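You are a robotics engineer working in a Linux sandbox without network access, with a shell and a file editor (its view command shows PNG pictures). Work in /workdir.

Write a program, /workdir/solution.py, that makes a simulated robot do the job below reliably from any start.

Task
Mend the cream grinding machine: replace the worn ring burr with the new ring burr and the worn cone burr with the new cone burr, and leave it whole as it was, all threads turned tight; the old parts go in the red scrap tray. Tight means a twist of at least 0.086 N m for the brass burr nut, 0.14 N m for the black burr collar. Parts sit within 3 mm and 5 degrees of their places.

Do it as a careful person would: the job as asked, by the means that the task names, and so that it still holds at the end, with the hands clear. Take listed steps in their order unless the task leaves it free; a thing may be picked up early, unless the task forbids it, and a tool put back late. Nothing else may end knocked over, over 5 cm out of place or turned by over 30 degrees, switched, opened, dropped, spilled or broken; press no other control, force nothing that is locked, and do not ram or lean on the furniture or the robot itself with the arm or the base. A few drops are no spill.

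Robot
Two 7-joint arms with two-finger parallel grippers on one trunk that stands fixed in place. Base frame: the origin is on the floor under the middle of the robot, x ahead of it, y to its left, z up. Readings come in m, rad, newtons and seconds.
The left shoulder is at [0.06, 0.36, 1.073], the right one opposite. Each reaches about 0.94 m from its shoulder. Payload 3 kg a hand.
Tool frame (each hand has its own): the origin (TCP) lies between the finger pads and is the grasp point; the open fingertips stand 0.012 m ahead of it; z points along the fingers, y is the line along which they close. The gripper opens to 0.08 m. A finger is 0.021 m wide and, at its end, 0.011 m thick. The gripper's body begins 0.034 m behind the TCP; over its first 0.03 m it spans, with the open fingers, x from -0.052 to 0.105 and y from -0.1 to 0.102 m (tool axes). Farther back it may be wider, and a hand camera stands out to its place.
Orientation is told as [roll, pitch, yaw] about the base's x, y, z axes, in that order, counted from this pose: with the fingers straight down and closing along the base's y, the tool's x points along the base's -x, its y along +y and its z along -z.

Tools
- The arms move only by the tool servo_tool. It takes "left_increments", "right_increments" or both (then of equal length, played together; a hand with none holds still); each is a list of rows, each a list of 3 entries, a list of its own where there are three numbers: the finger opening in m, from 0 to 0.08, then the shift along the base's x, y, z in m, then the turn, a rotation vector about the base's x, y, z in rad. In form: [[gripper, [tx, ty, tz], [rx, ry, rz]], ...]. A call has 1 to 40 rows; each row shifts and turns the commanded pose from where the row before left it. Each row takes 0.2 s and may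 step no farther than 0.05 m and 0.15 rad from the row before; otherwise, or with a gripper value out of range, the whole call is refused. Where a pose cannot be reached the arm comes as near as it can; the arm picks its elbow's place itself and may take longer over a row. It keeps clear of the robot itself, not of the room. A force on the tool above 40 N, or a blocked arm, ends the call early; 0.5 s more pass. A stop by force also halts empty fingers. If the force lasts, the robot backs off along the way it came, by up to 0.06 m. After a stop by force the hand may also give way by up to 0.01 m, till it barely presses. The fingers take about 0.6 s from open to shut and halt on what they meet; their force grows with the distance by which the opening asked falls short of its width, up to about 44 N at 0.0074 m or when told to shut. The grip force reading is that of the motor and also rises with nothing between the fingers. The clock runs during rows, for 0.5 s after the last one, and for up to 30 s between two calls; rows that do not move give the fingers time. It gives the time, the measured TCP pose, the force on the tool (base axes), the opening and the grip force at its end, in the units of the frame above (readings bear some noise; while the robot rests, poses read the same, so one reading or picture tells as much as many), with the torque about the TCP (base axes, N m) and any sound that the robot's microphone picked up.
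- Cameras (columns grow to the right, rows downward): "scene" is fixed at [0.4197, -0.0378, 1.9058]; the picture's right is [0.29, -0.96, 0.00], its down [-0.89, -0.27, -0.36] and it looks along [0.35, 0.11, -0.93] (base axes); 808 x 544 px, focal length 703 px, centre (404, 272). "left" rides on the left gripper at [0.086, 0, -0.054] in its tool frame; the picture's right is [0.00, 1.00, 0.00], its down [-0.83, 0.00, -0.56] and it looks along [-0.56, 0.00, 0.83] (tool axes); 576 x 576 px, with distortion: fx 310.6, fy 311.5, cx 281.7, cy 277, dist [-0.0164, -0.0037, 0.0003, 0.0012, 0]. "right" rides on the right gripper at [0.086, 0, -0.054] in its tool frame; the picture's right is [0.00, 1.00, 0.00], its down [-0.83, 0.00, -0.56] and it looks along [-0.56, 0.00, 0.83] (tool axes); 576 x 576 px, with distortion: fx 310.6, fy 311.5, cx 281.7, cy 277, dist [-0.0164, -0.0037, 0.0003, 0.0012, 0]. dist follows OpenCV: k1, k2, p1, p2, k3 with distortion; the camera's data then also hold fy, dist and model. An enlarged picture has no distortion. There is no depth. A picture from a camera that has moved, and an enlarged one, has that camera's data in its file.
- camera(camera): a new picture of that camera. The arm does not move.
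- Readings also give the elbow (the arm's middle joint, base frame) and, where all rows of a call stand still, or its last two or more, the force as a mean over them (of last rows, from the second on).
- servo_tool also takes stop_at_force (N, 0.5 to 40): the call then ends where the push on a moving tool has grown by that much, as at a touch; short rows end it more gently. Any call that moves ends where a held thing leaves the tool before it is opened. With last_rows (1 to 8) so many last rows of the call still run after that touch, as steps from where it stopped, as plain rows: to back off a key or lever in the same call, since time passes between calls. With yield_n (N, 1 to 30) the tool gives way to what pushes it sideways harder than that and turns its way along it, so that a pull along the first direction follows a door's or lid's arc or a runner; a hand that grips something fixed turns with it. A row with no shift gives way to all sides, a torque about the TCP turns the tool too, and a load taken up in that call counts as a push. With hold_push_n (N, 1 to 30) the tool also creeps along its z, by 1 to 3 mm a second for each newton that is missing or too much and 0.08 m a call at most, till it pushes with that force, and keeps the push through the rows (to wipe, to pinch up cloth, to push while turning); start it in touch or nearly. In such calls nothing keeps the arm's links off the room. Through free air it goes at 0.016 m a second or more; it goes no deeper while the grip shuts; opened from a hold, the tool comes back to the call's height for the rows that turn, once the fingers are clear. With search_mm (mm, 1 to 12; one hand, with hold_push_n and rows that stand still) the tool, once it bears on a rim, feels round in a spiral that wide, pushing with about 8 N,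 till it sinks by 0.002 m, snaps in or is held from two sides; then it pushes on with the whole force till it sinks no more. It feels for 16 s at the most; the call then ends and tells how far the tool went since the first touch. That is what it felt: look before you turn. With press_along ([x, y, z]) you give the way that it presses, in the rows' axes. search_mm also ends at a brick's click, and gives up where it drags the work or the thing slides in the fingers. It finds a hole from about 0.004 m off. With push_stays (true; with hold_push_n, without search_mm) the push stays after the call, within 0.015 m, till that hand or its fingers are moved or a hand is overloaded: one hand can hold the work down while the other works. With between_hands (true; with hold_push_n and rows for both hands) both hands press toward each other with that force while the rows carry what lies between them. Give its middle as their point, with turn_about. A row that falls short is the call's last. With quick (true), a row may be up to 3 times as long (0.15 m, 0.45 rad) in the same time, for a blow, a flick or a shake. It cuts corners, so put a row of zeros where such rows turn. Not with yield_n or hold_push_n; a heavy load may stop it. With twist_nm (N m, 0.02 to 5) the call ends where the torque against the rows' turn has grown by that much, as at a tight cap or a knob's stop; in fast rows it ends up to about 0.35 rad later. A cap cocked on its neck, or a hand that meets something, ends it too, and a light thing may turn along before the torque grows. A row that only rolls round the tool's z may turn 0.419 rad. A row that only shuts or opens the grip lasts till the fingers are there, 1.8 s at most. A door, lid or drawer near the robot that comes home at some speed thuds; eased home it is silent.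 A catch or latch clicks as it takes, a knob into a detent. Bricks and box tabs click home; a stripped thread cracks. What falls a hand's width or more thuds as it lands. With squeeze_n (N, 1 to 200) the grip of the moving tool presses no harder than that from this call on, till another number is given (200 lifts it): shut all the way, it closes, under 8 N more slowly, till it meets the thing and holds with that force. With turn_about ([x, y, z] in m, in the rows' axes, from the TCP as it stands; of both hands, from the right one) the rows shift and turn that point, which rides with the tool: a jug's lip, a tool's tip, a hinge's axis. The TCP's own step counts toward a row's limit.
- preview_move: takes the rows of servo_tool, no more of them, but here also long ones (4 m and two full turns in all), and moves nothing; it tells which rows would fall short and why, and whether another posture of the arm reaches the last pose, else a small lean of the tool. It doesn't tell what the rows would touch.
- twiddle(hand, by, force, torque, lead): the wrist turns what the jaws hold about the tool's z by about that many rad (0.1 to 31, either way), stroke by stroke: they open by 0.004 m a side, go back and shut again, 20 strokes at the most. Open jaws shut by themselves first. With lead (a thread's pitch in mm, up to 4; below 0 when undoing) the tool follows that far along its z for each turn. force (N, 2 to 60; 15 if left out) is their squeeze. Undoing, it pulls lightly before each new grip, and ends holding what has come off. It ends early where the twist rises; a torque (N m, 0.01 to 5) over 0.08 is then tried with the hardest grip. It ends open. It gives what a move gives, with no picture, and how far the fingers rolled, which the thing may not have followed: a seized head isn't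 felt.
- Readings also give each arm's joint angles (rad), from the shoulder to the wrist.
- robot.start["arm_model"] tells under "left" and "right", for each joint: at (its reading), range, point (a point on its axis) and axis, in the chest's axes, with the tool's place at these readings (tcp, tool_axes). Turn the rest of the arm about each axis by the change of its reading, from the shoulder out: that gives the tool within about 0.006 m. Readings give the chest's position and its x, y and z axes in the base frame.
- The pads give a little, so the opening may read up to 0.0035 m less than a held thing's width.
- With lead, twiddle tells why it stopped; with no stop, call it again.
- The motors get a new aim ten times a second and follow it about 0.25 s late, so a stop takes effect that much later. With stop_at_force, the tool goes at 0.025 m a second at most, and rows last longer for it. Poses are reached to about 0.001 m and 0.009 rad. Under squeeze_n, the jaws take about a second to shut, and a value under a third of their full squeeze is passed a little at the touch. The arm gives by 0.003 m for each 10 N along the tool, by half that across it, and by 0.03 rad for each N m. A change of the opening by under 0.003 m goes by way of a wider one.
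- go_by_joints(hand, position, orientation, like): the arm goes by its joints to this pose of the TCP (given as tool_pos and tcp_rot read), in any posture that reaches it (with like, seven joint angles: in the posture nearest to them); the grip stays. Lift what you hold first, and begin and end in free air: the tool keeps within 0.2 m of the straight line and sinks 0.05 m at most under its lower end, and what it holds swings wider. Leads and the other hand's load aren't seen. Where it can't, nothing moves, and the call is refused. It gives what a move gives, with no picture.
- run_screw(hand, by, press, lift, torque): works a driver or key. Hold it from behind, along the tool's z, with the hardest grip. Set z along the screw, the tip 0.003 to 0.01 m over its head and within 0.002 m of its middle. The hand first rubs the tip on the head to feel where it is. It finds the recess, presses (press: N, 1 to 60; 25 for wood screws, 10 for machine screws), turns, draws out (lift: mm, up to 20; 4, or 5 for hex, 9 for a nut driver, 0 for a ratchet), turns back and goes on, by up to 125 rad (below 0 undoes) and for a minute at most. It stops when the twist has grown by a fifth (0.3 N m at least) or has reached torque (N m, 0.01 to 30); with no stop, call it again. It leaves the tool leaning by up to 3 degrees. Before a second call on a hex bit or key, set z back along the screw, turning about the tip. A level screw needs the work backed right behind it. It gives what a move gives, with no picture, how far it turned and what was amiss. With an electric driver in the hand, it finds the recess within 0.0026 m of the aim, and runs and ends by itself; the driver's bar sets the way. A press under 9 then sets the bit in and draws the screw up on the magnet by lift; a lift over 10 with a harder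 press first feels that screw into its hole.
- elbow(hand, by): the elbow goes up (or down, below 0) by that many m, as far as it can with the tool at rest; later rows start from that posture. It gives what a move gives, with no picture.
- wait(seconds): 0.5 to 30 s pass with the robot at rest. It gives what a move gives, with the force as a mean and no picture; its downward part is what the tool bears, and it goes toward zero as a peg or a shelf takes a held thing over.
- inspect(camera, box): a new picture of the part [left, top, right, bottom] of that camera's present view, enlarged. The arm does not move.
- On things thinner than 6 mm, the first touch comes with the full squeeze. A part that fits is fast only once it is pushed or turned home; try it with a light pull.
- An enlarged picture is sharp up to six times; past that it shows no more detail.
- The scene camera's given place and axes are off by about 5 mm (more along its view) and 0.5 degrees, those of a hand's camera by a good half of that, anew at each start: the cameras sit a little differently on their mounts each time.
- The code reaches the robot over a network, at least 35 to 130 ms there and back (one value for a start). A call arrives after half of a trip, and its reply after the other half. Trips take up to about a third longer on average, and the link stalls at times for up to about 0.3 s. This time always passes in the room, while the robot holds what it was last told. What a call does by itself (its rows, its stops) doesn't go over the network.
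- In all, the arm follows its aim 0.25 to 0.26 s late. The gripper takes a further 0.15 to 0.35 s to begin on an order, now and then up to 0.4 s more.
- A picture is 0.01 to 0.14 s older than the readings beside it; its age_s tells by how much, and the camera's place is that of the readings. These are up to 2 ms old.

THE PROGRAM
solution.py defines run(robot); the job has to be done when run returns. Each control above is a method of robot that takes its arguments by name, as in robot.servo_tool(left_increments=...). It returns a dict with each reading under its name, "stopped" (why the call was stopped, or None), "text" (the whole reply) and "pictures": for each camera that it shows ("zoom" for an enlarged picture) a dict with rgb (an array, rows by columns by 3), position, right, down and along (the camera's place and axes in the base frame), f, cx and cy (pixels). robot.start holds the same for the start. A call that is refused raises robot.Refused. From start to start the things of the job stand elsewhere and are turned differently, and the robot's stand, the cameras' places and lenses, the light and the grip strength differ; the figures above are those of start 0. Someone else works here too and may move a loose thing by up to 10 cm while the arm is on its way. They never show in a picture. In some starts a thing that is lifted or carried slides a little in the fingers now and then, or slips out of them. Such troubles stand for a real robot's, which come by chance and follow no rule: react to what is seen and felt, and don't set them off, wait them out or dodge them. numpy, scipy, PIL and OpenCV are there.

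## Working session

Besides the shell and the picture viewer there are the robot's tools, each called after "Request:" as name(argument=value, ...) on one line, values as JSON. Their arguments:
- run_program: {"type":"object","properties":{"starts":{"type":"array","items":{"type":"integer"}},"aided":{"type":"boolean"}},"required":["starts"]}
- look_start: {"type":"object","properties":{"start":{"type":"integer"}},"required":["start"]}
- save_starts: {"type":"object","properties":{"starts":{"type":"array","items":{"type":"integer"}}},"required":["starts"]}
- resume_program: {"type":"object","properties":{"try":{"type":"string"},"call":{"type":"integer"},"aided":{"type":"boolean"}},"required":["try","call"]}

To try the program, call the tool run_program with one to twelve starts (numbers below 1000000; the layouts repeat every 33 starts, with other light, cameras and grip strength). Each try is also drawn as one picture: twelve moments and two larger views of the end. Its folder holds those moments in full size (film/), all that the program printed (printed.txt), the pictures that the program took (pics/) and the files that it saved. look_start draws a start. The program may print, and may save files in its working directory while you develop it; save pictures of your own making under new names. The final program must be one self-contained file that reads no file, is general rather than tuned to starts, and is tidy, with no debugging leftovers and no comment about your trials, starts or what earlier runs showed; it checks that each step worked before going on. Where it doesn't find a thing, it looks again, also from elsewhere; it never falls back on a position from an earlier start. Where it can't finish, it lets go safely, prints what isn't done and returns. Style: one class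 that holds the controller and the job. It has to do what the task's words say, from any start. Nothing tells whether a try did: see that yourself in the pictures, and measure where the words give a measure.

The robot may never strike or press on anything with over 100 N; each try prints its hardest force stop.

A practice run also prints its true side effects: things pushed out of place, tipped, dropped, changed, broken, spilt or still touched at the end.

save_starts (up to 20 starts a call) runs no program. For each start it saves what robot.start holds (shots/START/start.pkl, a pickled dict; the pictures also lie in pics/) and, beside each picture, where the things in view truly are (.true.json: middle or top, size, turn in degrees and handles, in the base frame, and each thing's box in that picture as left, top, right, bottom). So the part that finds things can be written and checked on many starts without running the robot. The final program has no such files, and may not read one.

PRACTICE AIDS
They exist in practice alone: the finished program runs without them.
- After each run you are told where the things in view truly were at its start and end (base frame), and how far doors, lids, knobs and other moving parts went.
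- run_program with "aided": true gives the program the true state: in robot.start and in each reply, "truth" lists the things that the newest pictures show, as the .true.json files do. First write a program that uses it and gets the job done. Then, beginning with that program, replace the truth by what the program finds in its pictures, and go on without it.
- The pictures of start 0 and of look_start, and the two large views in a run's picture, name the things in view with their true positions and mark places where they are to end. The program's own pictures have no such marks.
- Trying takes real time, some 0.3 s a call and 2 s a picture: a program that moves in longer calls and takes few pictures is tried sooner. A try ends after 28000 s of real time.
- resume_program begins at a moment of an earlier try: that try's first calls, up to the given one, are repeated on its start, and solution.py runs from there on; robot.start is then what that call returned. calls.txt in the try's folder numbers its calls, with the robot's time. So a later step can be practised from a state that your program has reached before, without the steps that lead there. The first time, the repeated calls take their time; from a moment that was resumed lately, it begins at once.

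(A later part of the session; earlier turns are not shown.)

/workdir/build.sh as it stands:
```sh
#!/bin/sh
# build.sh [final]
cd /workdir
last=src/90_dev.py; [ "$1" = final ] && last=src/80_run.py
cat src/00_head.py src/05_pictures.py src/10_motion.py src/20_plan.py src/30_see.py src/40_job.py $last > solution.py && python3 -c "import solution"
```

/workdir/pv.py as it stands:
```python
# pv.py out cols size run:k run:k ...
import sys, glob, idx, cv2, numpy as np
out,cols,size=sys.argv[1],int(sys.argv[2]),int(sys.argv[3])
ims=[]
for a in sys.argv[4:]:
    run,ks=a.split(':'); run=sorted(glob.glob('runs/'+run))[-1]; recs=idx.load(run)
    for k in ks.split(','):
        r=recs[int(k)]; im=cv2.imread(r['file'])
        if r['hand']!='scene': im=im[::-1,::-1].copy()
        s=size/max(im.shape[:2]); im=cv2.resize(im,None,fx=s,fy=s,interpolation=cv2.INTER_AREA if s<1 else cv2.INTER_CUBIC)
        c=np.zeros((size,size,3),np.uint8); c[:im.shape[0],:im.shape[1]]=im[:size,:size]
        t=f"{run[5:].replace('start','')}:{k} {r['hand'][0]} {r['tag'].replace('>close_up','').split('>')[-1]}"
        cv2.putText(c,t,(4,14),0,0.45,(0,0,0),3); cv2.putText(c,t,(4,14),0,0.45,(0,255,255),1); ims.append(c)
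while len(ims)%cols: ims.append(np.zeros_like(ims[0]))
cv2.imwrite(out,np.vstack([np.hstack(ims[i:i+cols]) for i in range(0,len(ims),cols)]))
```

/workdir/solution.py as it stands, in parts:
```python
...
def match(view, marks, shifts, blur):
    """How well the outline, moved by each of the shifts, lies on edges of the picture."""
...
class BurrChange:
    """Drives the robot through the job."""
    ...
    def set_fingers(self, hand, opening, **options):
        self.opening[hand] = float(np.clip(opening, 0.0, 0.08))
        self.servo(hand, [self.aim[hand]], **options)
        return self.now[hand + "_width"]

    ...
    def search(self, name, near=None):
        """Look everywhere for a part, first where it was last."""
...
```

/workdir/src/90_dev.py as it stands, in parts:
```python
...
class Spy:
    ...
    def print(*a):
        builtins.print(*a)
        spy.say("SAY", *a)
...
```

View /workdir/runs/025_start304/film.png

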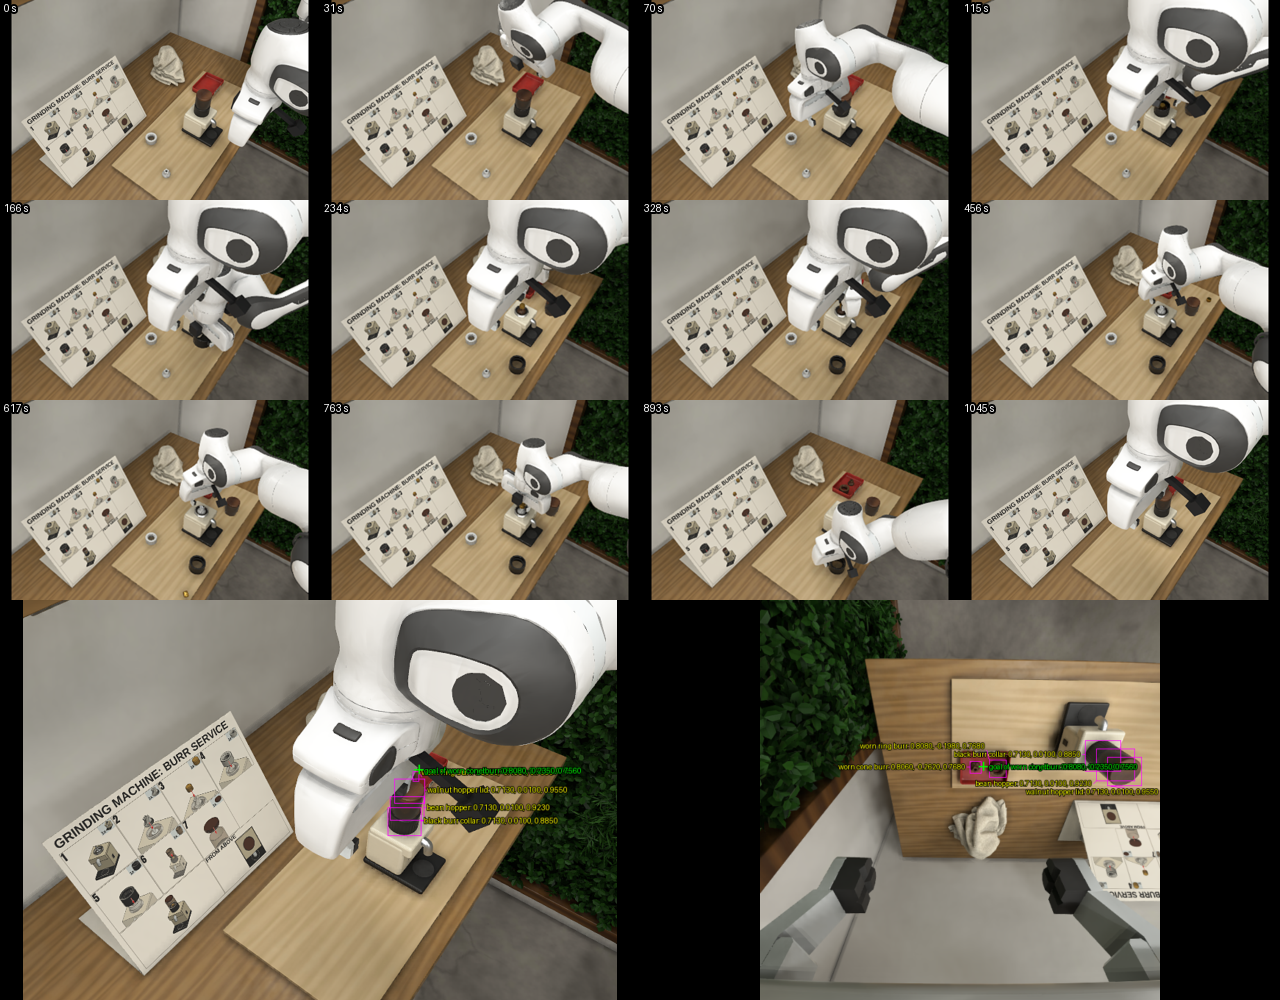

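```bash
cd /workdir && cat x22.py; cat lg.sh c.sh; cat idx.py | head -40
```

```text
def mend(self):
    cone = [t for t in self.robot.start["truth"] if t["name"] == "new cone burr"][0]["centre"]
    plans = {(0.606, 0.157): "new ring", (0.672, 0.129): "hopper", (0.596, 0.075): "nut", (0.629, 0.177): "new cone",
             (0.631, 0.047): "collar", (0.75, 0.104): "nut", (0.7, 0.257): "hopper"}
    name = plans[min(plans, key=lambda p: np.hypot(p[0] - cone[0], p[1] - cone[1]))]
    self.survey()
    for other in reversed(OLD_BUILD):
        if name.startswith("new") and other != "hopper":
            break
        self.bring(other, "tray" if other.startswith("worn") else "board")
        if other == name:
            break
    h = shape_of(name)["height"]
    pick_pose, pitches = self.pick_pose, self.righting_pitches

    def wrong_pose(hand, n):
        if n != name:
            return pick_pose(hand, n)
        foot, axis = self.loose[n]
        self.loose[n] = (foot + axis * h, -axis)
        try:
            return self.righting_pose(hand, n)
        finally:
            self.loose[n] = (foot, axis)

    def wrong_pitches(hand):
        foot, axis = self.in_hand[hand]
        self.in_hand[hand] = (foot, -axis)
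        try:
            return pitches(hand)
        finally:
            self.in_hand[hand] = (foot, axis)

    for sign in (-1, 1):
        self.pick_pose, self.righting_pitches = (wrong_pose, wrong_pitches) if sign < 0 else (pick_pose, pitches)
        for _ in range(5):
            hand = self.fetch(name, "board", list(HANDS))
            if self.held[hand]:
                self.put_down(hand, list(HANDS))
            self.blocked = []
            self.find(hand, name)
            print("STATE", name, self.loose[name])
            keep = dict(self.loose)
            foot, axis = keep[name]
            for k, other in zip(range(3), self.viewpoints(np.r_[foot[:2], self.ground(foot)])):
                self.picture(other)
                self.close_up(other, foot + axis * h / 2, np.hypot(shape_of(name)["radius"], h / 2) + 0.018)
            if self.loose[name][1][2] * sign > 0.95:
                break
BurrChange.mend = mend
#!/bin/bash
# lg.sh run-glob  from-pattern  nlines  [all]
f=$(ls -d runs/$1 | tail -1)/log.txt
if [ -n "$4" ]; then grep -m1 -A100000 -- "$2" $f; else grep -m1 -A100000 -- "$2" $f | grep -v "^  #[0-9]* [0-9.]* "; fi | sed "s/(0\.[0-9]*, 0\.[0-9]*, 0\.[0-9]*) foot/foot/; s/close_up//; s/ burr//g" | head -$3 | cut -c1-${W:-230}
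#!/bin/bash
# c.sh run first last : compact log lines between two call numbers
f=$(ls -d runs/$1 | tail -1)/log.txt
awk -v a=$2 -v b=$3 '/^  #/{n=substr($1,2)+0} n>=a && n<=b' $f | sed -E "s/(fetch|put_down|lift_off|fit|set_down|pick|find)>([a-z_]+>[a-z_])/\2/; s/(fetch|put_down|lift_off|fit|set_down|pick|find)>([a-z_]+>[a-z_])/\2/; s/>set_fingers//; s/>close_up//; s/; the commanded pose is now the measured one//; s/the force on the tool changed by as much as was asked/F/; s/the torque grew by the amount asked/T/; s/stopped in row/row/; s/ \((left|right) hand\)//; s/\{.*\} //; s/, /,/g; s/\(0\.[0-9]*,0\.[0-9]*,0\.[0-9]*\) foot/foot/; s/ burr//g; s/^ +//" | cut -c1-${W:-200}
import json, glob, os, numpy as np, cv2
def load(run):
    recs=[json.loads(l) for l in open(f'{run}/index.jsonl')]
    files=sorted(f for f in glob.glob(f'{run}/pics/*.png') if not os.path.basename(f).startswith('000_'))
    files.sort(key=lambda f:int(os.path.basename(f).split('_')[0]))
    assert len(files)>=len(recs)-1,(run,len(files),len(recs))
    for r,f in zip(recs,files): r['file']=f
    return [r for r in recs if 'file' in r]
if __name__=='__main__':
    import sys
    for r in load(sys.argv[1]): print(r['k'],r['call'],r['hand'],r['tag'],r['file'].split('/')[-1])
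```

```bash
cd /workdir && cat > x24.py <<'EOF'


# practice harness: the fingers open now and then in mid-carry, to exercise the recovery
plain_servo = BurrChange.servo


def servo(self, hand, poses, **options):
    if not hasattr(self, "dice"):
        self.dice = np.random.default_rng(int(self.robot.start["pictures"]["scene"]["rgb"].sum()))
        self.drops = 0
    callers = [f.name for f in traceback.extract_stack()[-3:-1]]
    if self.held[hand] and callers == ["go", "travel"] and len(poses) > 4 and self.drops < 4 \
            and self.opening[hand] == 0 and self.now[hand + "_width"] > 0.01 and self.dice.random() < 0.3:
        k = int(self.dice.integers(1, len(poses)))
        self.drops += 1
        stop = plain_servo(self, hand, poses[:max(k - 2, 1)], **options)
        if stop:
            return stop
        self.opening[hand] = min(self.now[hand + "_width"] + 0.008, 0.08)
        plain_servo(self, hand, poses[max(k - 2, 1):k + 2])
        self.set_fingers(hand, 0.0)
        self.servo(hand, [self.aim[hand]] * 3)
        print("DROPPED", self.held[hand], self.aim[hand][:3] - self.machine)
        return "the held thing left the tool"
    return plain_servo(self, hand, poses, **options)


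BurrChange.servo = servo
EOF
sh build.sh && cat x24.py >> solution.py && python3 -c "import solution"
```

```text
(no output)
```

Request:
run_program(starts=[330,331,333,335,337,338,340,341,343,344,346,348], aided=true)

```text
start 330: the program ran to its end; ended at 1068 s after 602 calls; force stops 0; side effects: none; picture: runs/026_start330/film.png
truly, at the start (base frame, m): new cone burr middle [0.655, 0.193, 0.764], turned -126.0 degrees; new ring burr middle [0.823, 0.285, 0.764], turned -32.0 degrees; bean hopper middle [0.763, 0.06, 0.923], turned -90.0 degrees; black burr collar middle [0.763, 0.06, 0.885], turned -90.0 degrees; walnut hopper lid middle [0.763, 0.06, 0.955], turned -90.0 degrees; scrap top [0.858, -0.185, 0.756], turned -90.0 degrees
truly, at the end (base frame, m): new cone burr middle [0.763, 0.059, 0.879], turned -145.0 degrees; new ring burr middle [0.763, 0.06, 0.876], turned 65.0 degrees; bean hopper middle [0.693, -0.244, 0.781], turned 53.0 degrees; brass burr nut middle [0.763, 0.06, 0.899], turned -171.0 degrees; black burr collar middle [0.739, 0.233, 0.782], turned -129.0 degrees; walnut hopper lid middle [0.719, -0.263, 0.781], turned 53.0 degrees; worn ring burr middle [0.857, -0.219, 0.768], turned -158.0 degrees; worn cone burr middle [0.839, -0.159, 0.768], turned 176.0 degrees; scrap top [0.858, -0.185, 0.756], turned -90.0 degrees
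DROPPED hopper [-0.0235  0.0825  0.233 ]
the hopper slipped out of the left hand
DROPPED collar [-0.0139  0.1092  0.2041]
the collar slipped out of the left hand
DROPPED worn ring [-0.0757 -0.1558  0.2035]
the worn ring slipped out of the left hand
DROPPED nut [-0.0035  0.3119  0.0548]
the nut slipped out of the left hand
the nut holds against a twist of 0.11 N m or more
stopped: the collar did not get to the machine
not done: the collar to the machine, the hopper to the machine

start 331: the program ran to its end; ended at 977 s after 590 calls; force stops 0; side effects: none; picture: runs/026_start331/film.png
truly, at the start (base frame, m): new cone burr middle [0.568, 0.128, 0.759], turned -32.0 degrees; new ring burr middle [0.727, 0.151, 0.764], turned -79.0 degrees; bean hopper middle [0.713, 0.01, 0.923], turned -90.0 degrees; black burr collar middle [0.713, 0.01, 0.885], turned -90.0 degrees; walnut hopper lid middle [0.713, 0.01, 0.955], turned -90.0 degrees; scrap top [0.808, -0.235, 0.756], turned -90.0 degrees; cream grinding machine middle [0.695, 0.01, 0.826], turned -90.0 degrees
truly, at the end (base frame, m): bean hopper middle [0.713, 0.01, 0.923], turned -86.0 degrees; black burr collar middle [0.713, 0.01, 0.885], turned 116.0 degrees; walnut hopper lid middle [0.713, 0.01, 0.955], turned -86.0 degrees; worn ring burr middle [0.81, -0.272, 0.768], turned 152.0 degrees; worn cone burr middle [0.806, -0.208, 0.768], turned -36.0 degrees; scrap top [0.808, -0.235, 0.756], turned -90.0 degrees
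DROPPED nut [-0.1118  0.204   0.0903]
the nut slipped out of the right hand
DROPPED nut [-0.0284  0.0512  0.1745]
the nut slipped out of the left hand
the nut holds against a twist of 0.11 N m or more
DROPPED new ring [0.0136 0.1409 0.1653]
the new ring slipped out of the left hand
the collar holds against a twist of 0.17 N m or more
DROPPED hopper [-0.018  -0.0482  0.229 ]
the hopper slipped out of the right hand
the machine is mended

start 333: the program ran to its end; ended at 1140 s after 650 calls; force stops 0; side effects: none; picture: runs/026_start333/film.png
truly, at the start (base frame, m): new cone burr middle [0.75, 0.104, 0.764], turned 14.0 degrees; new ring burr middle [0.692, 0.204, 0.764], turned -130.0 degrees; bean hopper middle [0.763, -0.04, 0.923], turned -90.0 degrees; black burr collar middle [0.763, -0.04, 0.885], turned -90.0 degrees; walnut hopper lid middle [0.763, -0.04, 0.955], turned -90.0 degrees; scrap top [0.858, -0.285, 0.756], turned -90.0 degrees
truly, at the end (base frame, m): bean hopper middle [0.763, -0.04, 0.923], turned -94.0 degrees; black burr collar middle [0.763, -0.04, 0.885], turned -114.0 degrees; walnut hopper lid middle [0.763, -0.04, 0.955], turned -94.0 degrees; worn ring burr middle [0.859, -0.326, 0.768], turned -40.0 degrees; worn cone burr middle [0.842, -0.259, 0.768], turned -119.0 degrees; scrap top [0.858, -0.285, 0.756], turned -90.0 degrees
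DROPPED hopper [-0.0638 -0.1678  0.233 ]
the hopper slipped out of the right hand
DROPPED collar [-0.0043 -0.0215  0.2041]
the collar slipped out of the right hand
DROPPED collar [-0.0579 -0.2713  0.184 ]
the collar slipped out of the right hand
DROPPED nut [-0.0399 -0.3118  0.0548]
the nut slipped out of the right hand
the nut holds against a twist of 0.11 N m or more
the collar holds against a twist of 0.17 N m or more
the machine is mended

start 335: the program ran to its end; ended at 635 s after 353 calls; force stops 0; side effects: none; picture: runs/026_start335/film.png
truly, at the start (base frame, m): new cone burr middle [0.759, 0.021, 0.764], turned -59.0 degrees; new ring burr middle [0.813, 0.113, 0.764], turned -168.0 degrees; bean hopper middle [0.713, -0.09, 0.923], turned -90.0 degrees; black burr collar middle [0.713, -0.09, 0.885], turned -90.0 degrees; walnut hopper lid middle [0.713, -0.09, 0.955], turned -90.0 degrees; scrap top [0.808, -0.335, 0.756], turned -90.0 degrees; cream grinding machine middle [0.695, -0.09, 0.826], turned -90.0 degrees
truly, at the end (base frame, m): new cone burr middle [0.713, -0.09, 0.879], turned 4.0 degrees; new ring burr middle [0.84, 0.192, 0.764], turned -164.0 degrees; bean hopper middle [0.637, -0.26, 0.783], turned -86.0 degrees; brass burr nut middle [0.696, -0.017, 0.76], turned 39.0 degrees; black burr collar middle [0.687, 0.109, 0.782], turned 0.0 degrees; walnut hopper lid middle [0.637, -0.26, 0.815], turned -86.0 degrees; worn ring burr middle [0.806, -0.298, 0.768], turned -22.0 degrees; worn cone burr middle [0.81, -0.364, 0.768], turned -27.0 degrees; scrap top [0.808, -0.335, 0.756], turned -90.0 degrees
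DROPPED collar [-0.0347  0.0921  0.204 ]
the collar slipped out of the right hand
DROPPED new cone [0.051  0.189  0.0678]
the new cone slipped out of the left hand
DROPPED new cone [0.0563 0.3116 0.1397]
the new cone slipped out of the left hand
DROPPED nut [0.     0.     0.1813]
the nut slipped out of the left hand
neither hand can get at the nut where it seems to be
stopped: the nut is nowhere to be seen within reach
not done: the nut to the machine, the new ring to the machine, the collar to the machine, the hopper to the machine

start 337: the program ran to its end; ended at 424 s after 234 calls; force stops 0; side effects: none; picture: runs/026_start337/film.png
truly, at the start (base frame, m): new cone burr middle [0.7, 0.257, 0.764], turned -103.0 degrees; new ring burr middle [0.836, 0.172, 0.764], turned -38.0 degrees; bean hopper middle [0.713, 0.01, 0.923], turned -90.0 degrees; black burr collar middle [0.713, 0.01, 0.885], turned -90.0 degrees; walnut hopper lid middle [0.713, 0.01, 0.955], turned -90.0 degrees; scrap top [0.808, -0.235, 0.756], turned -90.0 degrees
truly, at the end (base frame, m): new cone burr middle [0.7, 0.257, 0.764], turned -103.0 degrees; new ring burr middle [0.836, 0.172, 0.764], turned -38.0 degrees; bean hopper middle [0.649, -0.158, 0.783], turned -84.0 degrees; brass burr nut middle [0.649, -0.161, 0.83], turned 86.0 degrees; black burr collar middle [0.64, 0.14, 0.771], turned -17.0 degrees; walnut hopper lid middle [0.649, -0.158, 0.815], turned -84.0 degrees; worn ring burr middle [0.808, -0.269, 0.768], turned 153.0 degrees; worn cone burr middle [0.713, 0.01, 0.879], turned -90.0 degrees; scrap top [0.808, -0.235, 0.756], turned -90.0 degrees
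DROPPED hopper [-0.0638 -0.168   0.1868]
the hopper slipped out of the right hand
DROPPED collar [-0.0834  0.148   0.204 ]
the collar slipped out of the right hand
DROPPED nut [-0.0731 -0.2041  0.1848]
the nut slipped out of the right hand
stopped: the nut is nowhere to be seen within reach
not done: the worn cone to the tray, the new cone to the machine, the nut to the machine, the new ring to the machine, the collar to the machine, the hopper to the machine

start 338: the program ran to its end; ended at 927 s after 537 calls; force stops 0; side effects: none; picture: runs/026_start338/film.png
truly, at the start (base frame, m): new cone burr middle [0.606, 0.157, 0.764], turned -78.0 degrees; new ring burr middle [0.662, 0.211, 0.764], turned -3.0 degrees; bean hopper middle [0.713, 0.01, 0.923], turned -90.0 degrees; black burr collar middle [0.713, 0.01, 0.885], turned -90.0 degrees; walnut hopper lid middle [0.713, 0.01, 0.955], turned -90.0 degrees; scrap top [0.808, -0.235, 0.756], turned -90.0 degrees; cream grinding machine middle [0.695, 0.009, 0.826], turned -90.0 degrees
truly, at the end (base frame, m): bean hopper middle [0.712, 0.009, 0.923], turned -83.0 degrees; black burr collar middle [0.712, 0.01, 0.885], turned 140.0 degrees; walnut hopper lid middle [0.712, 0.009, 0.955], turned -83.0 degrees; worn ring burr middle [0.808, -0.273, 0.768], turned 152.0 degrees; worn cone burr middle [0.809, -0.208, 0.768], turned 156.0 degrees; scrap top [0.808, -0.235, 0.756], turned -90.0 degrees
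DROPPED hopper [-0.0269 -0.0717  0.233 ]
the hopper slipped out of the right hand
DROPPED collar [-0.0676 -0.256   0.2041]
the collar slipped out of the right hand
DROPPED nut [-0.1115 -0.312   0.0903]
the nut slipped out of the right hand
DROPPED worn cone [ 0.0957 -0.2187  0.07  ]
the worn cone slipped out of the right hand
the nut holds against a twist of 0.11 N m or more
the collar holds against a twist of 0.17 N m or more
the hopper slipped out of the right hand
the machine is mended

start 340: the program ran to its end; ended at 858 s after 484 calls; force stops 0; side effects: none; picture: runs/026_start340/film.png
truly, at the start (base frame, m): new cone burr middle [0.765, 0.15, 0.764], turned -60.0 degrees; new ring burr middle [0.785, 0.217, 0.764], turned 0.0 degrees; bean hopper middle [0.713, -0.04, 0.923], turned -90.0 degrees; black burr collar middle [0.713, -0.04, 0.885], turned -90.0 degrees; walnut hopper lid middle [0.713, -0.04, 0.955], turned -90.0 degrees; scrap top [0.808, -0.285, 0.756], turned -90.0 degrees
truly, at the end (base frame, m): bean hopper middle [0.714, -0.041, 0.923], turned -91.0 degrees; black burr collar middle [0.713, -0.04, 0.885], turned 9.0 degrees; walnut hopper lid middle [0.714, -0.041, 0.955], turned -91.0 degrees; worn ring burr middle [0.787, -0.288, 0.768], turned -119.0 degrees; worn cone burr middle [0.824, -0.258, 0.768], turned 169.0 degrees; scrap top [0.808, -0.285, 0.756], turned -90.0 degrees
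DROPPED collar [-0.0761  0.1679  0.1223]
the collar slipped out of the right hand
DROPPED worn ring [ 0.0465 -0.1407  0.1976]
the worn ring slipped out of the right hand
DROPPED worn ring [ 0.0935 -0.277   0.0757]
the worn ring slipped out of the right hand
DROPPED worn cone [ 0.099  -0.1938  0.2   ]
the worn cone slipped out of the right hand
the nut holds against a twist of 0.11 N m or more
the collar holds against a twist of 0.17 N m or more
the machine is mended

start 341: the program ran to its end; ended at 460 s after 286 calls; force stops 0; side effects: sg ring worn was dropped, not set down; picture: runs/026_start341/film.png
truly, at the start (base frame, m): new cone burr middle [0.596, 0.075, 0.764], turned 108.0 degrees; new ring burr middle [0.688, 0.149, 0.764], turned 8.0 degrees; bean hopper middle [0.713, -0.09, 0.923], turned -90.0 degrees; black burr collar middle [0.713, -0.09, 0.885], turned -90.0 degrees; walnut hopper lid middle [0.713, -0.09, 0.955], turned -90.0 degrees; scrap top [0.808, -0.335, 0.756], turned -90.0 degrees
truly, at the end (base frame, m): new cone burr middle [0.596, 0.075, 0.764], turned 108.0 degrees; new ring burr middle [0.688, 0.149, 0.764], turned 8.0 degrees; bean hopper middle [0.673, -0.195, 0.781], turned -16.0 degrees; brass burr nut middle [0.713, -0.09, 0.899], turned -90.0 degrees; black burr collar middle [0.66, -0.297, 0.771], turned -41.0 degrees; walnut hopper lid middle [0.682, -0.164, 0.781], turned -16.0 degrees; worn ring burr middle [0.739, -0.218, 0.775], turned 178.0 degrees; worn cone burr middle [0.713, -0.09, 0.879], turned -90.0 degrees; scrap top [0.808, -0.335, 0.756], turned -90.0 degrees
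DROPPED hopper [-0.0544 -0.12    0.233 ]
the hopper slipped out of the right hand
DROPPED collar [-0.0573 -0.2253  0.2041]
the collar slipped out of the right hand
DROPPED worn ring [ 0.044  -0.0976  0.1975]
the worn ring slipped out of the right hand
neither hand can get at the worn ring where it seems to be
stopped: the worn ring is nowhere to be seen within reach
not done: the worn ring to the tray, the worn cone to the tray, the new cone to the machine, the new ring to the machine, the collar to the machine, the hopper to the machine

start 343: the program ran to its end; ended at 1124 s after 604 calls; force stops 0; side effects: sg ring worn was dropped, not set down; picture: runs/026_start343/film.png
truly, at the start (base frame, m): new cone burr middle [0.631, 0.047, 0.764], turned -83.0 degrees; new ring burr middle [0.752, 0.195, 0.764], turned -18.0 degrees; bean hopper middle [0.763, -0.04, 0.923], turned -90.0 degrees; black burr collar middle [0.763, -0.04, 0.885], turned -90.0 degrees; walnut hopper lid middle [0.763, -0.04, 0.955], turned -90.0 degrees; scrap top [0.858, -0.285, 0.756], turned -90.0 degrees; cream grinding machine middle [0.745, -0.04, 0.826], turned -90.0 degrees
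truly, at the end (base frame, m): bean hopper middle [0.763, -0.04, 0.923], turned -91.0 degrees; black burr collar middle [0.763, -0.04, 0.885], turned 115.0 degrees; walnut hopper lid middle [0.763, -0.04, 0.955], turned -91.0 degrees; worn ring burr middle [0.853, -0.323, 0.768], turned -25.0 degrees; worn cone burr middle [0.838, -0.259, 0.768], turned -119.0 degrees; scrap top [0.858, -0.285, 0.756], turned -90.0 degrees
DROPPED hopper [-0.0643 -0.1671  0.1176]
the hopper slipped out of the right hand
DROPPED worn ring [ 0.093  -0.2813  0.1502]
the worn ring slipped out of the right hand
DROPPED nut [-0.1118  0.1929  0.0548]
the nut slipped out of the right hand
DROPPED new cone [-0.1316  0.0867  0.1343]
the new cone slipped out of the right hand
the nut holds against a twist of 0.11 N m or more
the collar holds against a twist of 0.17 N m or more
the machine is mended

start 344: the program ran to its end; ended at 209 s after 125 calls; force stops 0; side effects: sg hopper on the floor; sg lid on the floor; picture: runs/026_start344/film.png
truly, at the start (base frame, m): new cone burr middle [0.629, 0.177, 0.764], turned -151.0 degrees; new ring burr middle [0.844, 0.131, 0.764], turned 36.0 degrees; bean hopper middle [0.713, 0.01, 0.923], turned -90.0 degrees; black burr collar middle [0.713, 0.01, 0.885], turned -90.0 degrees; walnut hopper lid middle [0.713, 0.01, 0.955], turned -90.0 degrees; scrap top [0.808, -0.235, 0.756], turned -90.0 degrees; cream grinding machine middle [0.695, 0.009, 0.826], turned -90.0 degrees
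truly, at the end (base frame, m): new cone burr middle [0.629, 0.177, 0.764], turned -151.0 degrees; new ring burr middle [0.844, 0.131, 0.764], turned 36.0 degrees; brass burr nut middle [0.713, 0.01, 0.899], turned -90.0 degrees; black burr collar middle [0.713, 0.01, 0.885], turned -90.0 degrees; walnut hopper lid middle [0.088, -0.285, 0.029], turned 85.0 degrees; worn ring burr middle [0.713, 0.01, 0.876], turned -90.0 degrees; worn cone burr middle [0.713, 0.01, 0.879], turned -90.0 degrees; scrap top [0.808, -0.235, 0.756], turned -90.0 degrees
DROPPED hopper [-0.0366 -0.0956  0.233 ]
the hopper slipped out of the right hand
stopped: the hopper is nowhere to be seen within reach
not done: the worn ring to the tray, the worn cone to the tray, the new cone to the machine, the new ring to the machine, the hopper to the machine

start 346: the program ran to its end; ended at 527 s after 301 calls; force stops 0; side effects: sg cone worn was dropped, not set down; picture: runs/026_start346/film.png
truly, at the start (base frame, m): new cone burr middle [0.61, 0.107, 0.764], turned -24.0 degrees; new ring burr middle [0.695, 0.246, 0.764], turned 72.0 degrees; bean hopper middle [0.713, 0.01, 0.923], turned -90.0 degrees; black burr collar middle [0.713, 0.01, 0.885], turned -90.0 degrees; walnut hopper lid middle [0.713, 0.01, 0.955], turned -90.0 degrees; scrap top [0.808, -0.235, 0.756], turned -90.0 degrees
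truly, at the end (base frame, m): new cone burr middle [0.713, 0.01, 0.879], turned -12.0 degrees; new ring burr middle [0.695, 0.246, 0.764], turned 72.0 degrees; bean hopper middle [0.653, -0.171, 0.783], turned -112.0 degrees; brass burr nut middle [0.665, 0.09, 0.76], turned 125.0 degrees; black burr collar middle [0.739, -0.119, 0.771], turned -154.0 degrees; walnut hopper lid middle [0.653, -0.171, 0.815], turned -112.0 degrees; worn ring burr middle [0.81, -0.271, 0.768], turned 152.0 degrees; worn cone burr middle [0.808, -0.208, 0.768], turned -37.0 degrees; scrap top [0.808, -0.235, 0.756], turned -90.0 degrees
DROPPED collar [-0.0254 -0.0879  0.2041]
the collar slipped out of the right hand
DROPPED nut [-0.0633  0.1082  0.1848]
the nut slipped out of the right hand
DROPPED worn cone [ 0.0952 -0.2188  0.0937]
the worn cone slipped out of the right hand
neither hand can get at the nut where it seems to be
stopped: the nut is nowhere to be seen within reach
not done: the nut to the machine, the new ring to the machine, the collar to the machine, the hopper to the machine

start 348: the program ran to its end; ended at 622 s after 326 calls; force stops 0; side effects: sg cone worn was dropped, not set down; picture: runs/026_start348/film.png
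truly, at the start (base frame, m): new cone burr middle [0.76, 0.257, 0.764], turned 20.0 degrees; new ring burr middle [0.721, 0.153, 0.764], turned 50.0 degrees; bean hopper middle [0.763, 0.01, 0.923], turned -90.0 degrees; black burr collar middle [0.763, 0.01, 0.885], turned -90.0 degrees; walnut hopper lid middle [0.763, 0.01, 0.955], turned -90.0 degrees; scrap top [0.858, -0.235, 0.756], turned -90.0 degrees
truly, at the end (base frame, m): new cone burr middle [0.763, 0.01, 0.879], turned 4.0 degrees; new ring burr middle [0.766, 0.189, 0.764], turned 53.0 degrees; bean hopper middle [0.699, -0.157, 0.783], turned -84.0 degrees; brass burr nut middle [0.782, 0.078, 0.76], turned 56.0 degrees; black burr collar middle [0.675, -0.29, 0.771], turned -79.0 degrees; walnut hopper lid middle [0.699, -0.157, 0.815], turned -84.0 degrees; worn ring burr middle [0.857, -0.274, 0.768], turned -53.0 degrees; worn cone burr middle [0.841, -0.207, 0.768], turned -119.0 degrees; scrap top [0.858, -0.235, 0.756], turned -90.0 degrees
DROPPED hopper [-0.0641 -0.1672  0.1522]
the hopper slipped out of the right hand
DROPPED nut [-0.0701  0.0679  0.1848]
the nut slipped out of the right hand
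DROPPED worn cone [ 0.0771 -0.2175  0.0819]
the worn cone slipped out of the right hand
DROPPED nut [ 0.     -0.      0.1813]
the nut slipped out of the left hand
neither hand can get at the nut where it seems to be
stopped: the nut is nowhere to be seen within reach
not done: the nut to the machine, the new ring to the machine, the collar to the machine, the hopper to the machine
```

```bash
cd /workdir && cp old/final_025.py solution.py && cat > slips.py <<'EOF'
import glob,re,sys,numpy as np
for f in sorted(glob.glob('runs/0[012]*/log.txt')):
    if f[5:8] in ('026',) or f[5:8]<'012': continue
    L=open(f).read().split('\n'); t='\n'.join(L)
    m=re.search(r'-> survey \[\] None \[ *(\S+) +(\S+) +([0-9.]+)',t)
    if not m: continue
    M=np.array([float(x) for x in m.groups()])
    for i,l in enumerate(L):
        if 'held thing left' in l:
            g=re.match(r' +#(\d+) \S+ (\S+) (.) n(\d+) p\[(.*?)\]',l); row=re.search(r'in row (\d+)',l)
            p=np.array([float(x) for x in g.group(5).split(',')])
            name=[x for x in L[i:i+40] if 'slipped' in x][:1]
            nm=name[0][8:].split(' slipped')[0] if name else '?'
            tr=[x for x in L[i:i+150] if re.search(r"\('(\w+ )*%s[ \w]*', \["%nm.split()[-1],x)][:1]
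            tt=re.search(r"\('[^']*', \[(.*?)\], ([0-9.]+), (\d+)\)",tr[0]) if tr else None
            land=(np.round(np.array([float(x) for x in tt.group(1).split(',')])-M,3).tolist(),tt.group(3)) if tt else ''
            print(f[5:-8],nm,g.group(2)[-22:],f'row {row.group(1) if row else "?"}/{g.group(4)}',np.round(p-M,3),'->',land)
EOF
python3 slips.py
```

```text
015_start105 new ring fit>go row 2/13 [-0.088  0.157  0.057] -> ([-0.091, 0.156, 0.012], '0')
015_start111 nut fetch>pick row 4/4 [-0.101  0.11   0.044] -> ([-0.1, 0.113, 0.008], '0')
015_start131 nut put_down>set_down>go row 7/33 [-0.013  0.022  0.185] -> ([-0.013, 0.035, 0.12], '180')
017_start131 ? fetch>lift_off>feel row 9/9 [0.    0.    0.188] -> ([-0.0, 0.0, 0.136], '0')
017_start159 worn cone put_down>set_down>go row 7/9 [ 0.051 -0.119  0.203] -> ([0.018, -0.044, 0.124], '0')
017_start159 hopper fit>go row 8/12 [-0.051 -0.13   0.215] -> ([-0.067, -0.168, 0.031], '0')
021_start176 ? se_on>grip>set_fingers row 1/1 [-0.118  0.165  0.026] -> ([-0.0, -0.001, 0.181], '0')
021_start219 hopper put_down>set_down>go row 7/7 [-0.053 -0.144  0.224] -> ([-0.082, -0.175, 0.029], '90')
021_start219 nut fit>go row 8/15 [ 0.072 -0.107  0.175] -> ([0.052, -0.141, 0.008], '180')
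022_start3 ? fetch>lift_off>feel row 12/12 [ 0.    -0.     0.193] -> ([-0.0, -0.001, 0.124], '0')
022_start7 hopper put_down>set_down>go row 7/7 [-0.062 -0.172  0.074] -> ([-0.08, -0.171, 0.03], '90')
023_start219 ? ve>fetch>lift_off>feel row 12/12 [0.    0.    0.192] -> ([0.0, 0.0, 0.124], '0')
023_start219 hopper move>fit>go row 8/11 [-0.05  -0.131  0.225] -> ([-0.069, -0.159, 0.031], '0')
023_start237 hopper e>put_down>set_down>go row 7/7 [-0.065 -0.167  0.233] -> ([-0.05, -0.163, 0.031], '0')
024_start289 hopper e>put_down>set_down>go row 13/15 [-0.076 -0.168  0.108] -> ([-0.078, -0.166, 0.031], '0')
```

```bash
cd /workdir && grep -n "BEGIN bring collar machine" runs/026_start330/log.txt; W=210 sh lg.sh 026_start330 "BEGIN bring collar machine" 40
```

```text
638:BEGIN bring collar machine
BEGIN bring collar machine
  #425 PIC 66 left zoom move>fetch>place_machine>look_at_machine>
      locate ['seat', 'shaft', 'cone', 'nut', 'ring'] foot [0.7633 0.0598 0.752 ] moved [ 0.2 -0.   0.1] lean 0.0 seen 0.9 [('new ring', [0.763, 0.06, 0.876], 0.864, 0)]
    -> place_machine ['left'] None 0.017
BEGIN pick left collar
  #428 PIC 67 left zoom move>fetch>pick>approach>look_at>
      locate ['collar'] foot [0.7203 0.236  0.7814] moved [-0.8 -0.2  0.3] lean 90.0 seen 0.94 [('black collar', [0.736, 0.225, 0.782], 0.747, 90)]
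    -> has_colour ['collar'] True
    -> look_at ['left', 'collar'] True
  #438 PIC 68 left zoom move>find>look_at>
      locate ['collar'] foot [0.721  0.2371 0.7812] moved [ 0.7  1.2 -0.2] lean 90.0 seen 0.94 [('black collar', [0.736, 0.226, 0.782], 0.748, 90)]
    -> has_colour ['collar'] True
    -> look_at ['left', 'collar'] True
  #441 PIC 69 left zoom move>fetch>place_machine>look_at_machine>
      locate ['seat', 'shaft', 'cone', 'nut', 'ring'] foot [0.7634 0.06   0.7519] moved [0.1 0.2 0. ] lean 0.0 seen 0.91 [('new ring', [0.763, 0.06, 0.876], 0.864, 0)]
    -> place_machine ['left'] None 0.017
BEGIN pick left collar
  #444 PIC 70 left zoom move>fetch>pick>approach>look_at>
      locate ['collar'] foot [0.7211 0.2373 0.7813] moved [0.1 0.2 0.1] lean 90.0 seen 0.96 [('black collar', [0.736, 0.226, 0.782], 0.748, 90)]
    -> has_colour ['collar'] True
    -> look_at ['left', 'collar'] True
  #451 PIC 71 left zoom move>find>look_at>
      locate ['collar'] foot [0.722  0.2382 0.7814] moved [0.9 0.9 0.1] lean 90.0 seen 0.95 [('black collar', [0.737, 0.227, 0.782], 0.749, 90)]
    -> has_colour ['collar'] True
    -> look_at ['left', 'collar'] True
  #454 PIC 72 left zoom move>fetch>place_machine>look_at_machine>
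      locate ['seat', 'shaft', 'cone', 'nut', 'ring'] foot [0.7632 0.0599 0.7519] moved [-0.3 -0.1  0. ] lean 0.0 seen 0.9 [('new ring', [0.763, 0.06, 0.876], 0.864, 0)]
    -> place_machine ['left'] None 0.017
BEGIN pick left collar
  #457 PIC 73 left zoom move>fetch>pick>approach>look_at>
      locate ['collar'] foot [0.7222 0.2384 0.7815] moved [0.1 0.2 0. ] lean 90.0 seen 0.95 [('black collar', [0.737, 0.227, 0.782], 0.749, 90)]
    -> has_colour ['collar'] True
    -> look_at ['left', 'collar'] True
  #465 PIC 74 left zoom move>find>look_at>
      locate ['collar'] foot [0.7223 0.2383 0.7811] moved [ 0.1 -0.1 -0.3] lean 90.0 seen 0.96 [('black collar', [0.737, 0.227, 0.782], 0.749, 90)]
    -> has_colour ['collar'] True
    -> look_at ['left', 'collar'] True
  #468 PIC 75 left zoom move>fetch>place_machine>look_at_machine>
      locate ['seat', 'shaft', 'cone', 'nut', 'ring'] foot [0.7631 0.0601 0.7519] moved [-0.1  0.2  0. ] lean 0.0 seen 0.9 [('new ring', [0.763, 0.06, 0.876], 0.864, 0)]
    -> place_machine ['left'] None 0.017
```

```bash
cd /workdir && W=230 sh c.sh 026_start330 426 437; W=230 sh c.sh 026_start330 456 464; python3 pv.py v.png 4 400 026_start330:67,70 026_start335:$(python3 idx.py runs/026_start335 | grep look_at | tail -8 | head -1 | cut -d' ' -f1) ; for r in 335 346 348 337 341; do echo $r; grep -n "neither\|DROPPED nut" runs/026_start$r/log.txt; python3 idx.py runs/026_start$r | tail -22 | awk '{printf "%s:%s ", $1, substr($4,length($4)-25)}'; echo; done
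```

```text
#426 763.4 move>approach l n1 p[0.7639,0.06,0.9426] e[0.8,0.2,-0.2] r[0.002,0.002,-0.401] F[0.05,-0.21,-0.23] T0.01 E[0.3,0.17,1.19] w0.0799 g0.1  
#427 769.0 move>approach>go l n24 p[0.7371,0.2253,0.8456] e[-1.2,0.4,-0.7] r[-0.002,-0.501,3.091] F[-0.08,0.16,-0.41] T-0.01 E[0.37,0.28,1.12] w0.0799 g0.1  
#428 PIC 67 left zoom move>approach>look_at
locate ['collar'] foot [0.7203 0.236  0.7814] moved [-0.8 -0.2  0.3] lean 90.0 seen 0.94 [('black collar',[0.736,0.225,0.782],0.747,90)]
-> has_colour ['collar'] True
-> look_at ['left','collar'] True
#429 770.8 move>close_on>feel_down>home_in l n3 p[0.7371,0.2253,0.8456] e[-0.4,0.6,-0.7] r[-0.002,-0.501,3.091] F[0.06,0.04,-0.28] T-0.04 E[0.37,0.28,1.12] w0.0799 g0.0  
#430 772.5 move>close_on>feel_down>feel l n6 p[0.7381,0.2244,0.8188] e[0.6,-0.3,-0.5] r[-0.002,-0.501,3.091] F[-0.2,-0.3,-1.4] T0.03 E[0.38,0.29,1.1] w0.0799 g0.0 
#431 774.5 move>close_on>feel_down>feel l n7 p[0.7375,0.2256,0.7869] e[-0.0,0.9,-0.2] r[-0.002,-0.501,3.091] F[-0.6,0.1,-0.3] T-0.03 E[0.38,0.29,1.08] w0.0799 g0.1 
#432 775.5 move>close_on>feel_down>trim l n2 p[0.738,0.2247,0.788] e[0.5,0.7,1.1] r[-0.001,-0.501,3.1] F[0.5,1.2,0.3] T0.03 E[0.38,0.29,1.08] w0.0799 g0.1  
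#433 776.6 move>close_on>feel_down>trim l n2 p[0.7367,0.2244,0.7863] e[-0.5,0.4,0.2] r[0.0,-0.503,3.1] F[-0.7,0.2,-0.3] T0.0 E[0.38,0.29,1.08] w0.0799 g0.0  
#434 777.5 move>close_on>feel_down>trim l n2 p[0.7377,0.2251,0.7865] e[-0.0,0.9,0.2] r[0.005,-0.499,3.089] F[-0.1,-0.4,-1.5] T0.02 E[0.38,0.29,1.09] w0.0799 g0.0  
#435 779.0 move>close_on>grip l n1 p[0.7376,0.2251,0.7863] e[-0.1,0.9,0.0] r[0.005,-0.499,3.089] F[0.11,0.05,0.16] T0.01 E[0.38,0.29,1.08] w0.0689 g25.3 
#436 780.2 move>close_on l n1 p[0.7376,0.2251,0.7863] e[-0.1,0.9,0.0] r[0.005,-0.499,3.089] F[-0.39,-0.1,-0.07] T-0.01 E[0.38,0.29,1.08] w0.0803 g0.1  
#437 782.2 move>close_on>back_up l n7 p[0.7372,0.2246,0.8464] e[-0.5,0.4,0.1] r[0.005,-0.499,3.089] F[0.15,-0.28,-0.2] T-0.03 E[0.37,0.28,1.12] w0.0803 g0.0  
#456 819.6 move>approach>go l n24 p[0.7385,0.2263,0.8472] e[-0.1,-0.5,0.3] r[0.002,-0.4,3.082] F[-0.08,0.12,-0.07] T-0.01 E[0.35,0.26,1.16] w0.08 g0.1  
#457 PIC 73 left zoom move>approach>look_at
locate ['collar'] foot [0.7222 0.2384 0.7815] moved [0.1 0.2 0. ] lean 90.0 seen 0.95 [('black collar',[0.737,0.227,0.782],0.749,90)]
-> has_colour ['collar'] True
-> look_at ['left','collar'] True
#458 821.4 move>close_on>feel_down>home_in l n3 p[0.7392,0.2266,0.8474] e[0.4,-0.5,0.5] r[0.002,-0.4,3.082] F[0.14,-0.04,0.25] T0.0 E[0.36,0.26,1.16] w0.08 g0.1  
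#459 823.1 move>close_on>feel_down>feel l n6 p[0.7385,0.2278,0.8183] e[-0.3,0.7,-0.2] r[0.002,-0.4,3.084] F[-0.1,-0.6,-0.7] T0.0 E[0.36,0.26,1.15] w0.08 g0.1 
#460 825.1 move>close_on>feel_down>feel l n7 p[0.7391,0.2278,0.7867] e[0.3,0.7,-0.5] r[0.0,-0.4,3.084] F[0.3,-1.2,0.1] T0.01 E[0.37,0.26,1.13] w0.08 g0.0 
#461 826.1 move>close_on>feel_down>trim l n2 p[0.7392,0.2274,0.7869] e[0.7,0.9,-0.5] r[0.002,-0.4,3.082] F[0.5,-0.1,0.0] T-0.01 E[0.37,0.26,1.13] w0.08 g0.1  
#462 827.8 move>close_on>grip l n1 p[0.7393,0.2269,0.7869] e[0.8,0.4,-0.5] r[0.0,-0.4,3.089] F[0.2,0.01,0.15] T0.01 E[0.37,0.27,1.13] w0.0689 g26.3 
#463 828.8 move>close_on l n1 p[0.7393,0.227,0.7869] e[0.8,0.5,-0.5] r[0.0,-0.4,3.089] F[0.24,0.07,-0.01] T-0.02 E[0.37,0.27,1.13] w0.0801 g0.1  
#464 830.7 move>close_on>back_up l n7 p[0.7386,0.2272,0.847] e[0.1,0.7,-0.4] r[0.0,-0.4,3.089] F[-0.14,0.18,0.17] T0.01 E[0.36,0.27,1.17] w0.0801 g0.0  
335
472:SAY DROPPED nut [0.     0.     0.1813]
501:SAY neither hand can get at the nut where it seems to be
58:d>search>spot_part>picture 59:d>search>spot_part>picture 60:spot_part>look_at>close_up 61:spot_part>look_at>close_up 62:spot_part>look_at>close_up 63:d>search>spot_part>picture 64:spot_part>look_at>close_up 65:d>search>spot_part>picture 66:spot_part>look_at>close_up 67:spot_part>look_at>close_up 68:spot_part>look_at>close_up 69:d>search>spot_part>picture 70:d>search>spot_part>picture 71:d>search>spot_part>picture 72:spot_part>look_at>close_up 73:spot_part>look_at>close_up 74:spot_part>look_at>close_up 75:d>search>spot_part>picture 76:d>search>spot_part>picture 77:spot_part>look_at>close_up 78:spot_part>look_at>close_up 79:spot_part>look_at>close_up 
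346
302:SAY DROPPED nut [-0.0633  0.1082  0.1848]
402:SAY neither hand can get at the nut where it seems to be
36:e>look_at_machine>close_up 37:d>search>spot_part>picture 38:spot_part>look_at>close_up 39:e>look_at_machine>close_up 40:>approach>look_at>close_up 41:>fit>look_in_hand>close_up 42:>fit>look_in_hand>close_up 43:e>look_at_machine>close_up 44:e>look_at_machine>close_up 45:n_machine>look_at>close_up 46:d>search>spot_part>picture 47:d>search>spot_part>picture 48:spot_part>look_at>close_up 49:spot_part>look_at>close_up 50:spot_part>look_at>close_up 51:d>search>spot_part>picture 52:d>search>spot_part>picture 53:spot_part>look_at>close_up 54:d>search>spot_part>picture 55:d>search>spot_part>picture 56:d>search>spot_part>picture 57:d>search>spot_part>picture 
348
277:SAY DROPPED nut [-0.0701  0.0679  0.1848]
435:SAY DROPPED nut [ 0.     -0.      0.1813]
460:SAY neither hand can get at the nut where it seems to be
50:n_machine>look_at>close_up 51:d>search>spot_part>picture 52:spot_part>look_at>close_up 53:d>search>spot_part>picture 54:d>search>spot_part>picture 55:d>search>spot_part>picture 56:spot_part>look_at>close_up 57:spot_part>look_at>close_up 58:spot_part>look_at>close_up 59:d>search>spot_part>picture 60:d>search>spot_part>picture 61:spot_part>look_at>close_up 62:d>search>spot_part>picture 63:d>search>spot_part>picture 64:d>search>spot_part>picture 65:spot_part>look_at>close_up 66:spot_part>look_at>close_up 67:spot_part>look_at>close_up 68:d>search>spot_part>picture 69:d>search>spot_part>picture 70:spot_part>look_at>close_up 71:spot_part>look_at>close_up 
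337
288:SAY DROPPED nut [-0.0731 -0.2041  0.1848]
33:e>look_at_machine>close_up 34:d>search>spot_part>picture 35:spot_part>look_at>close_up 36:spot_part>look_at>close_up 37:spot_part>look_at>close_up 38:d>search>spot_part>picture 39:d>search>spot_part>picture 40:spot_part>look_at>close_up 41:spot_part>look_at>close_up 42:spot_part>look_at>close_up 43:d>search>spot_part>picture 44:d>search>spot_part>picture 45:spot_part>look_at>close_up 46:spot_part>look_at>close_up 47:d>search>spot_part>picture 48:d>search>spot_part>picture 49:d>search>spot_part>picture 50:spot_part>look_at>close_up 51:d>search>spot_part>picture 52:d>search>spot_part>picture 53:spot_part>look_at>close_up 54:spot_part>look_at>close_up 
341
408:SAY neither hand can get at the worn ring where it seems to be
68:spot_part>look_at>close_up 69:spot_part>look_at>close_up 70:d>search>spot_part>picture 71:spot_part>look_at>close_up 72:spot_part>look_at>close_up 73:spot_part>look_at>close_up 74:d>search>spot_part>picture 75:spot_part>look_at>close_up 76:d>search>spot_part>picture 77:spot_part>look_at>close_up 78:d>search>spot_part>picture 79:spot_part>look_at>close_up 80:spot_part>look_at>close_up 81:spot_part>look_at>close_up 82:d>search>spot_part>picture 83:spot_part>look_at>close_up 84:spot_part>look_at>close_up 85:spot_part>look_at>close_up 86:d>search>spot_part>picture 87:spot_part>look_at>close_up 88:spot_part>look_at>close_up 89:spot_part>look_at>close_up 
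```

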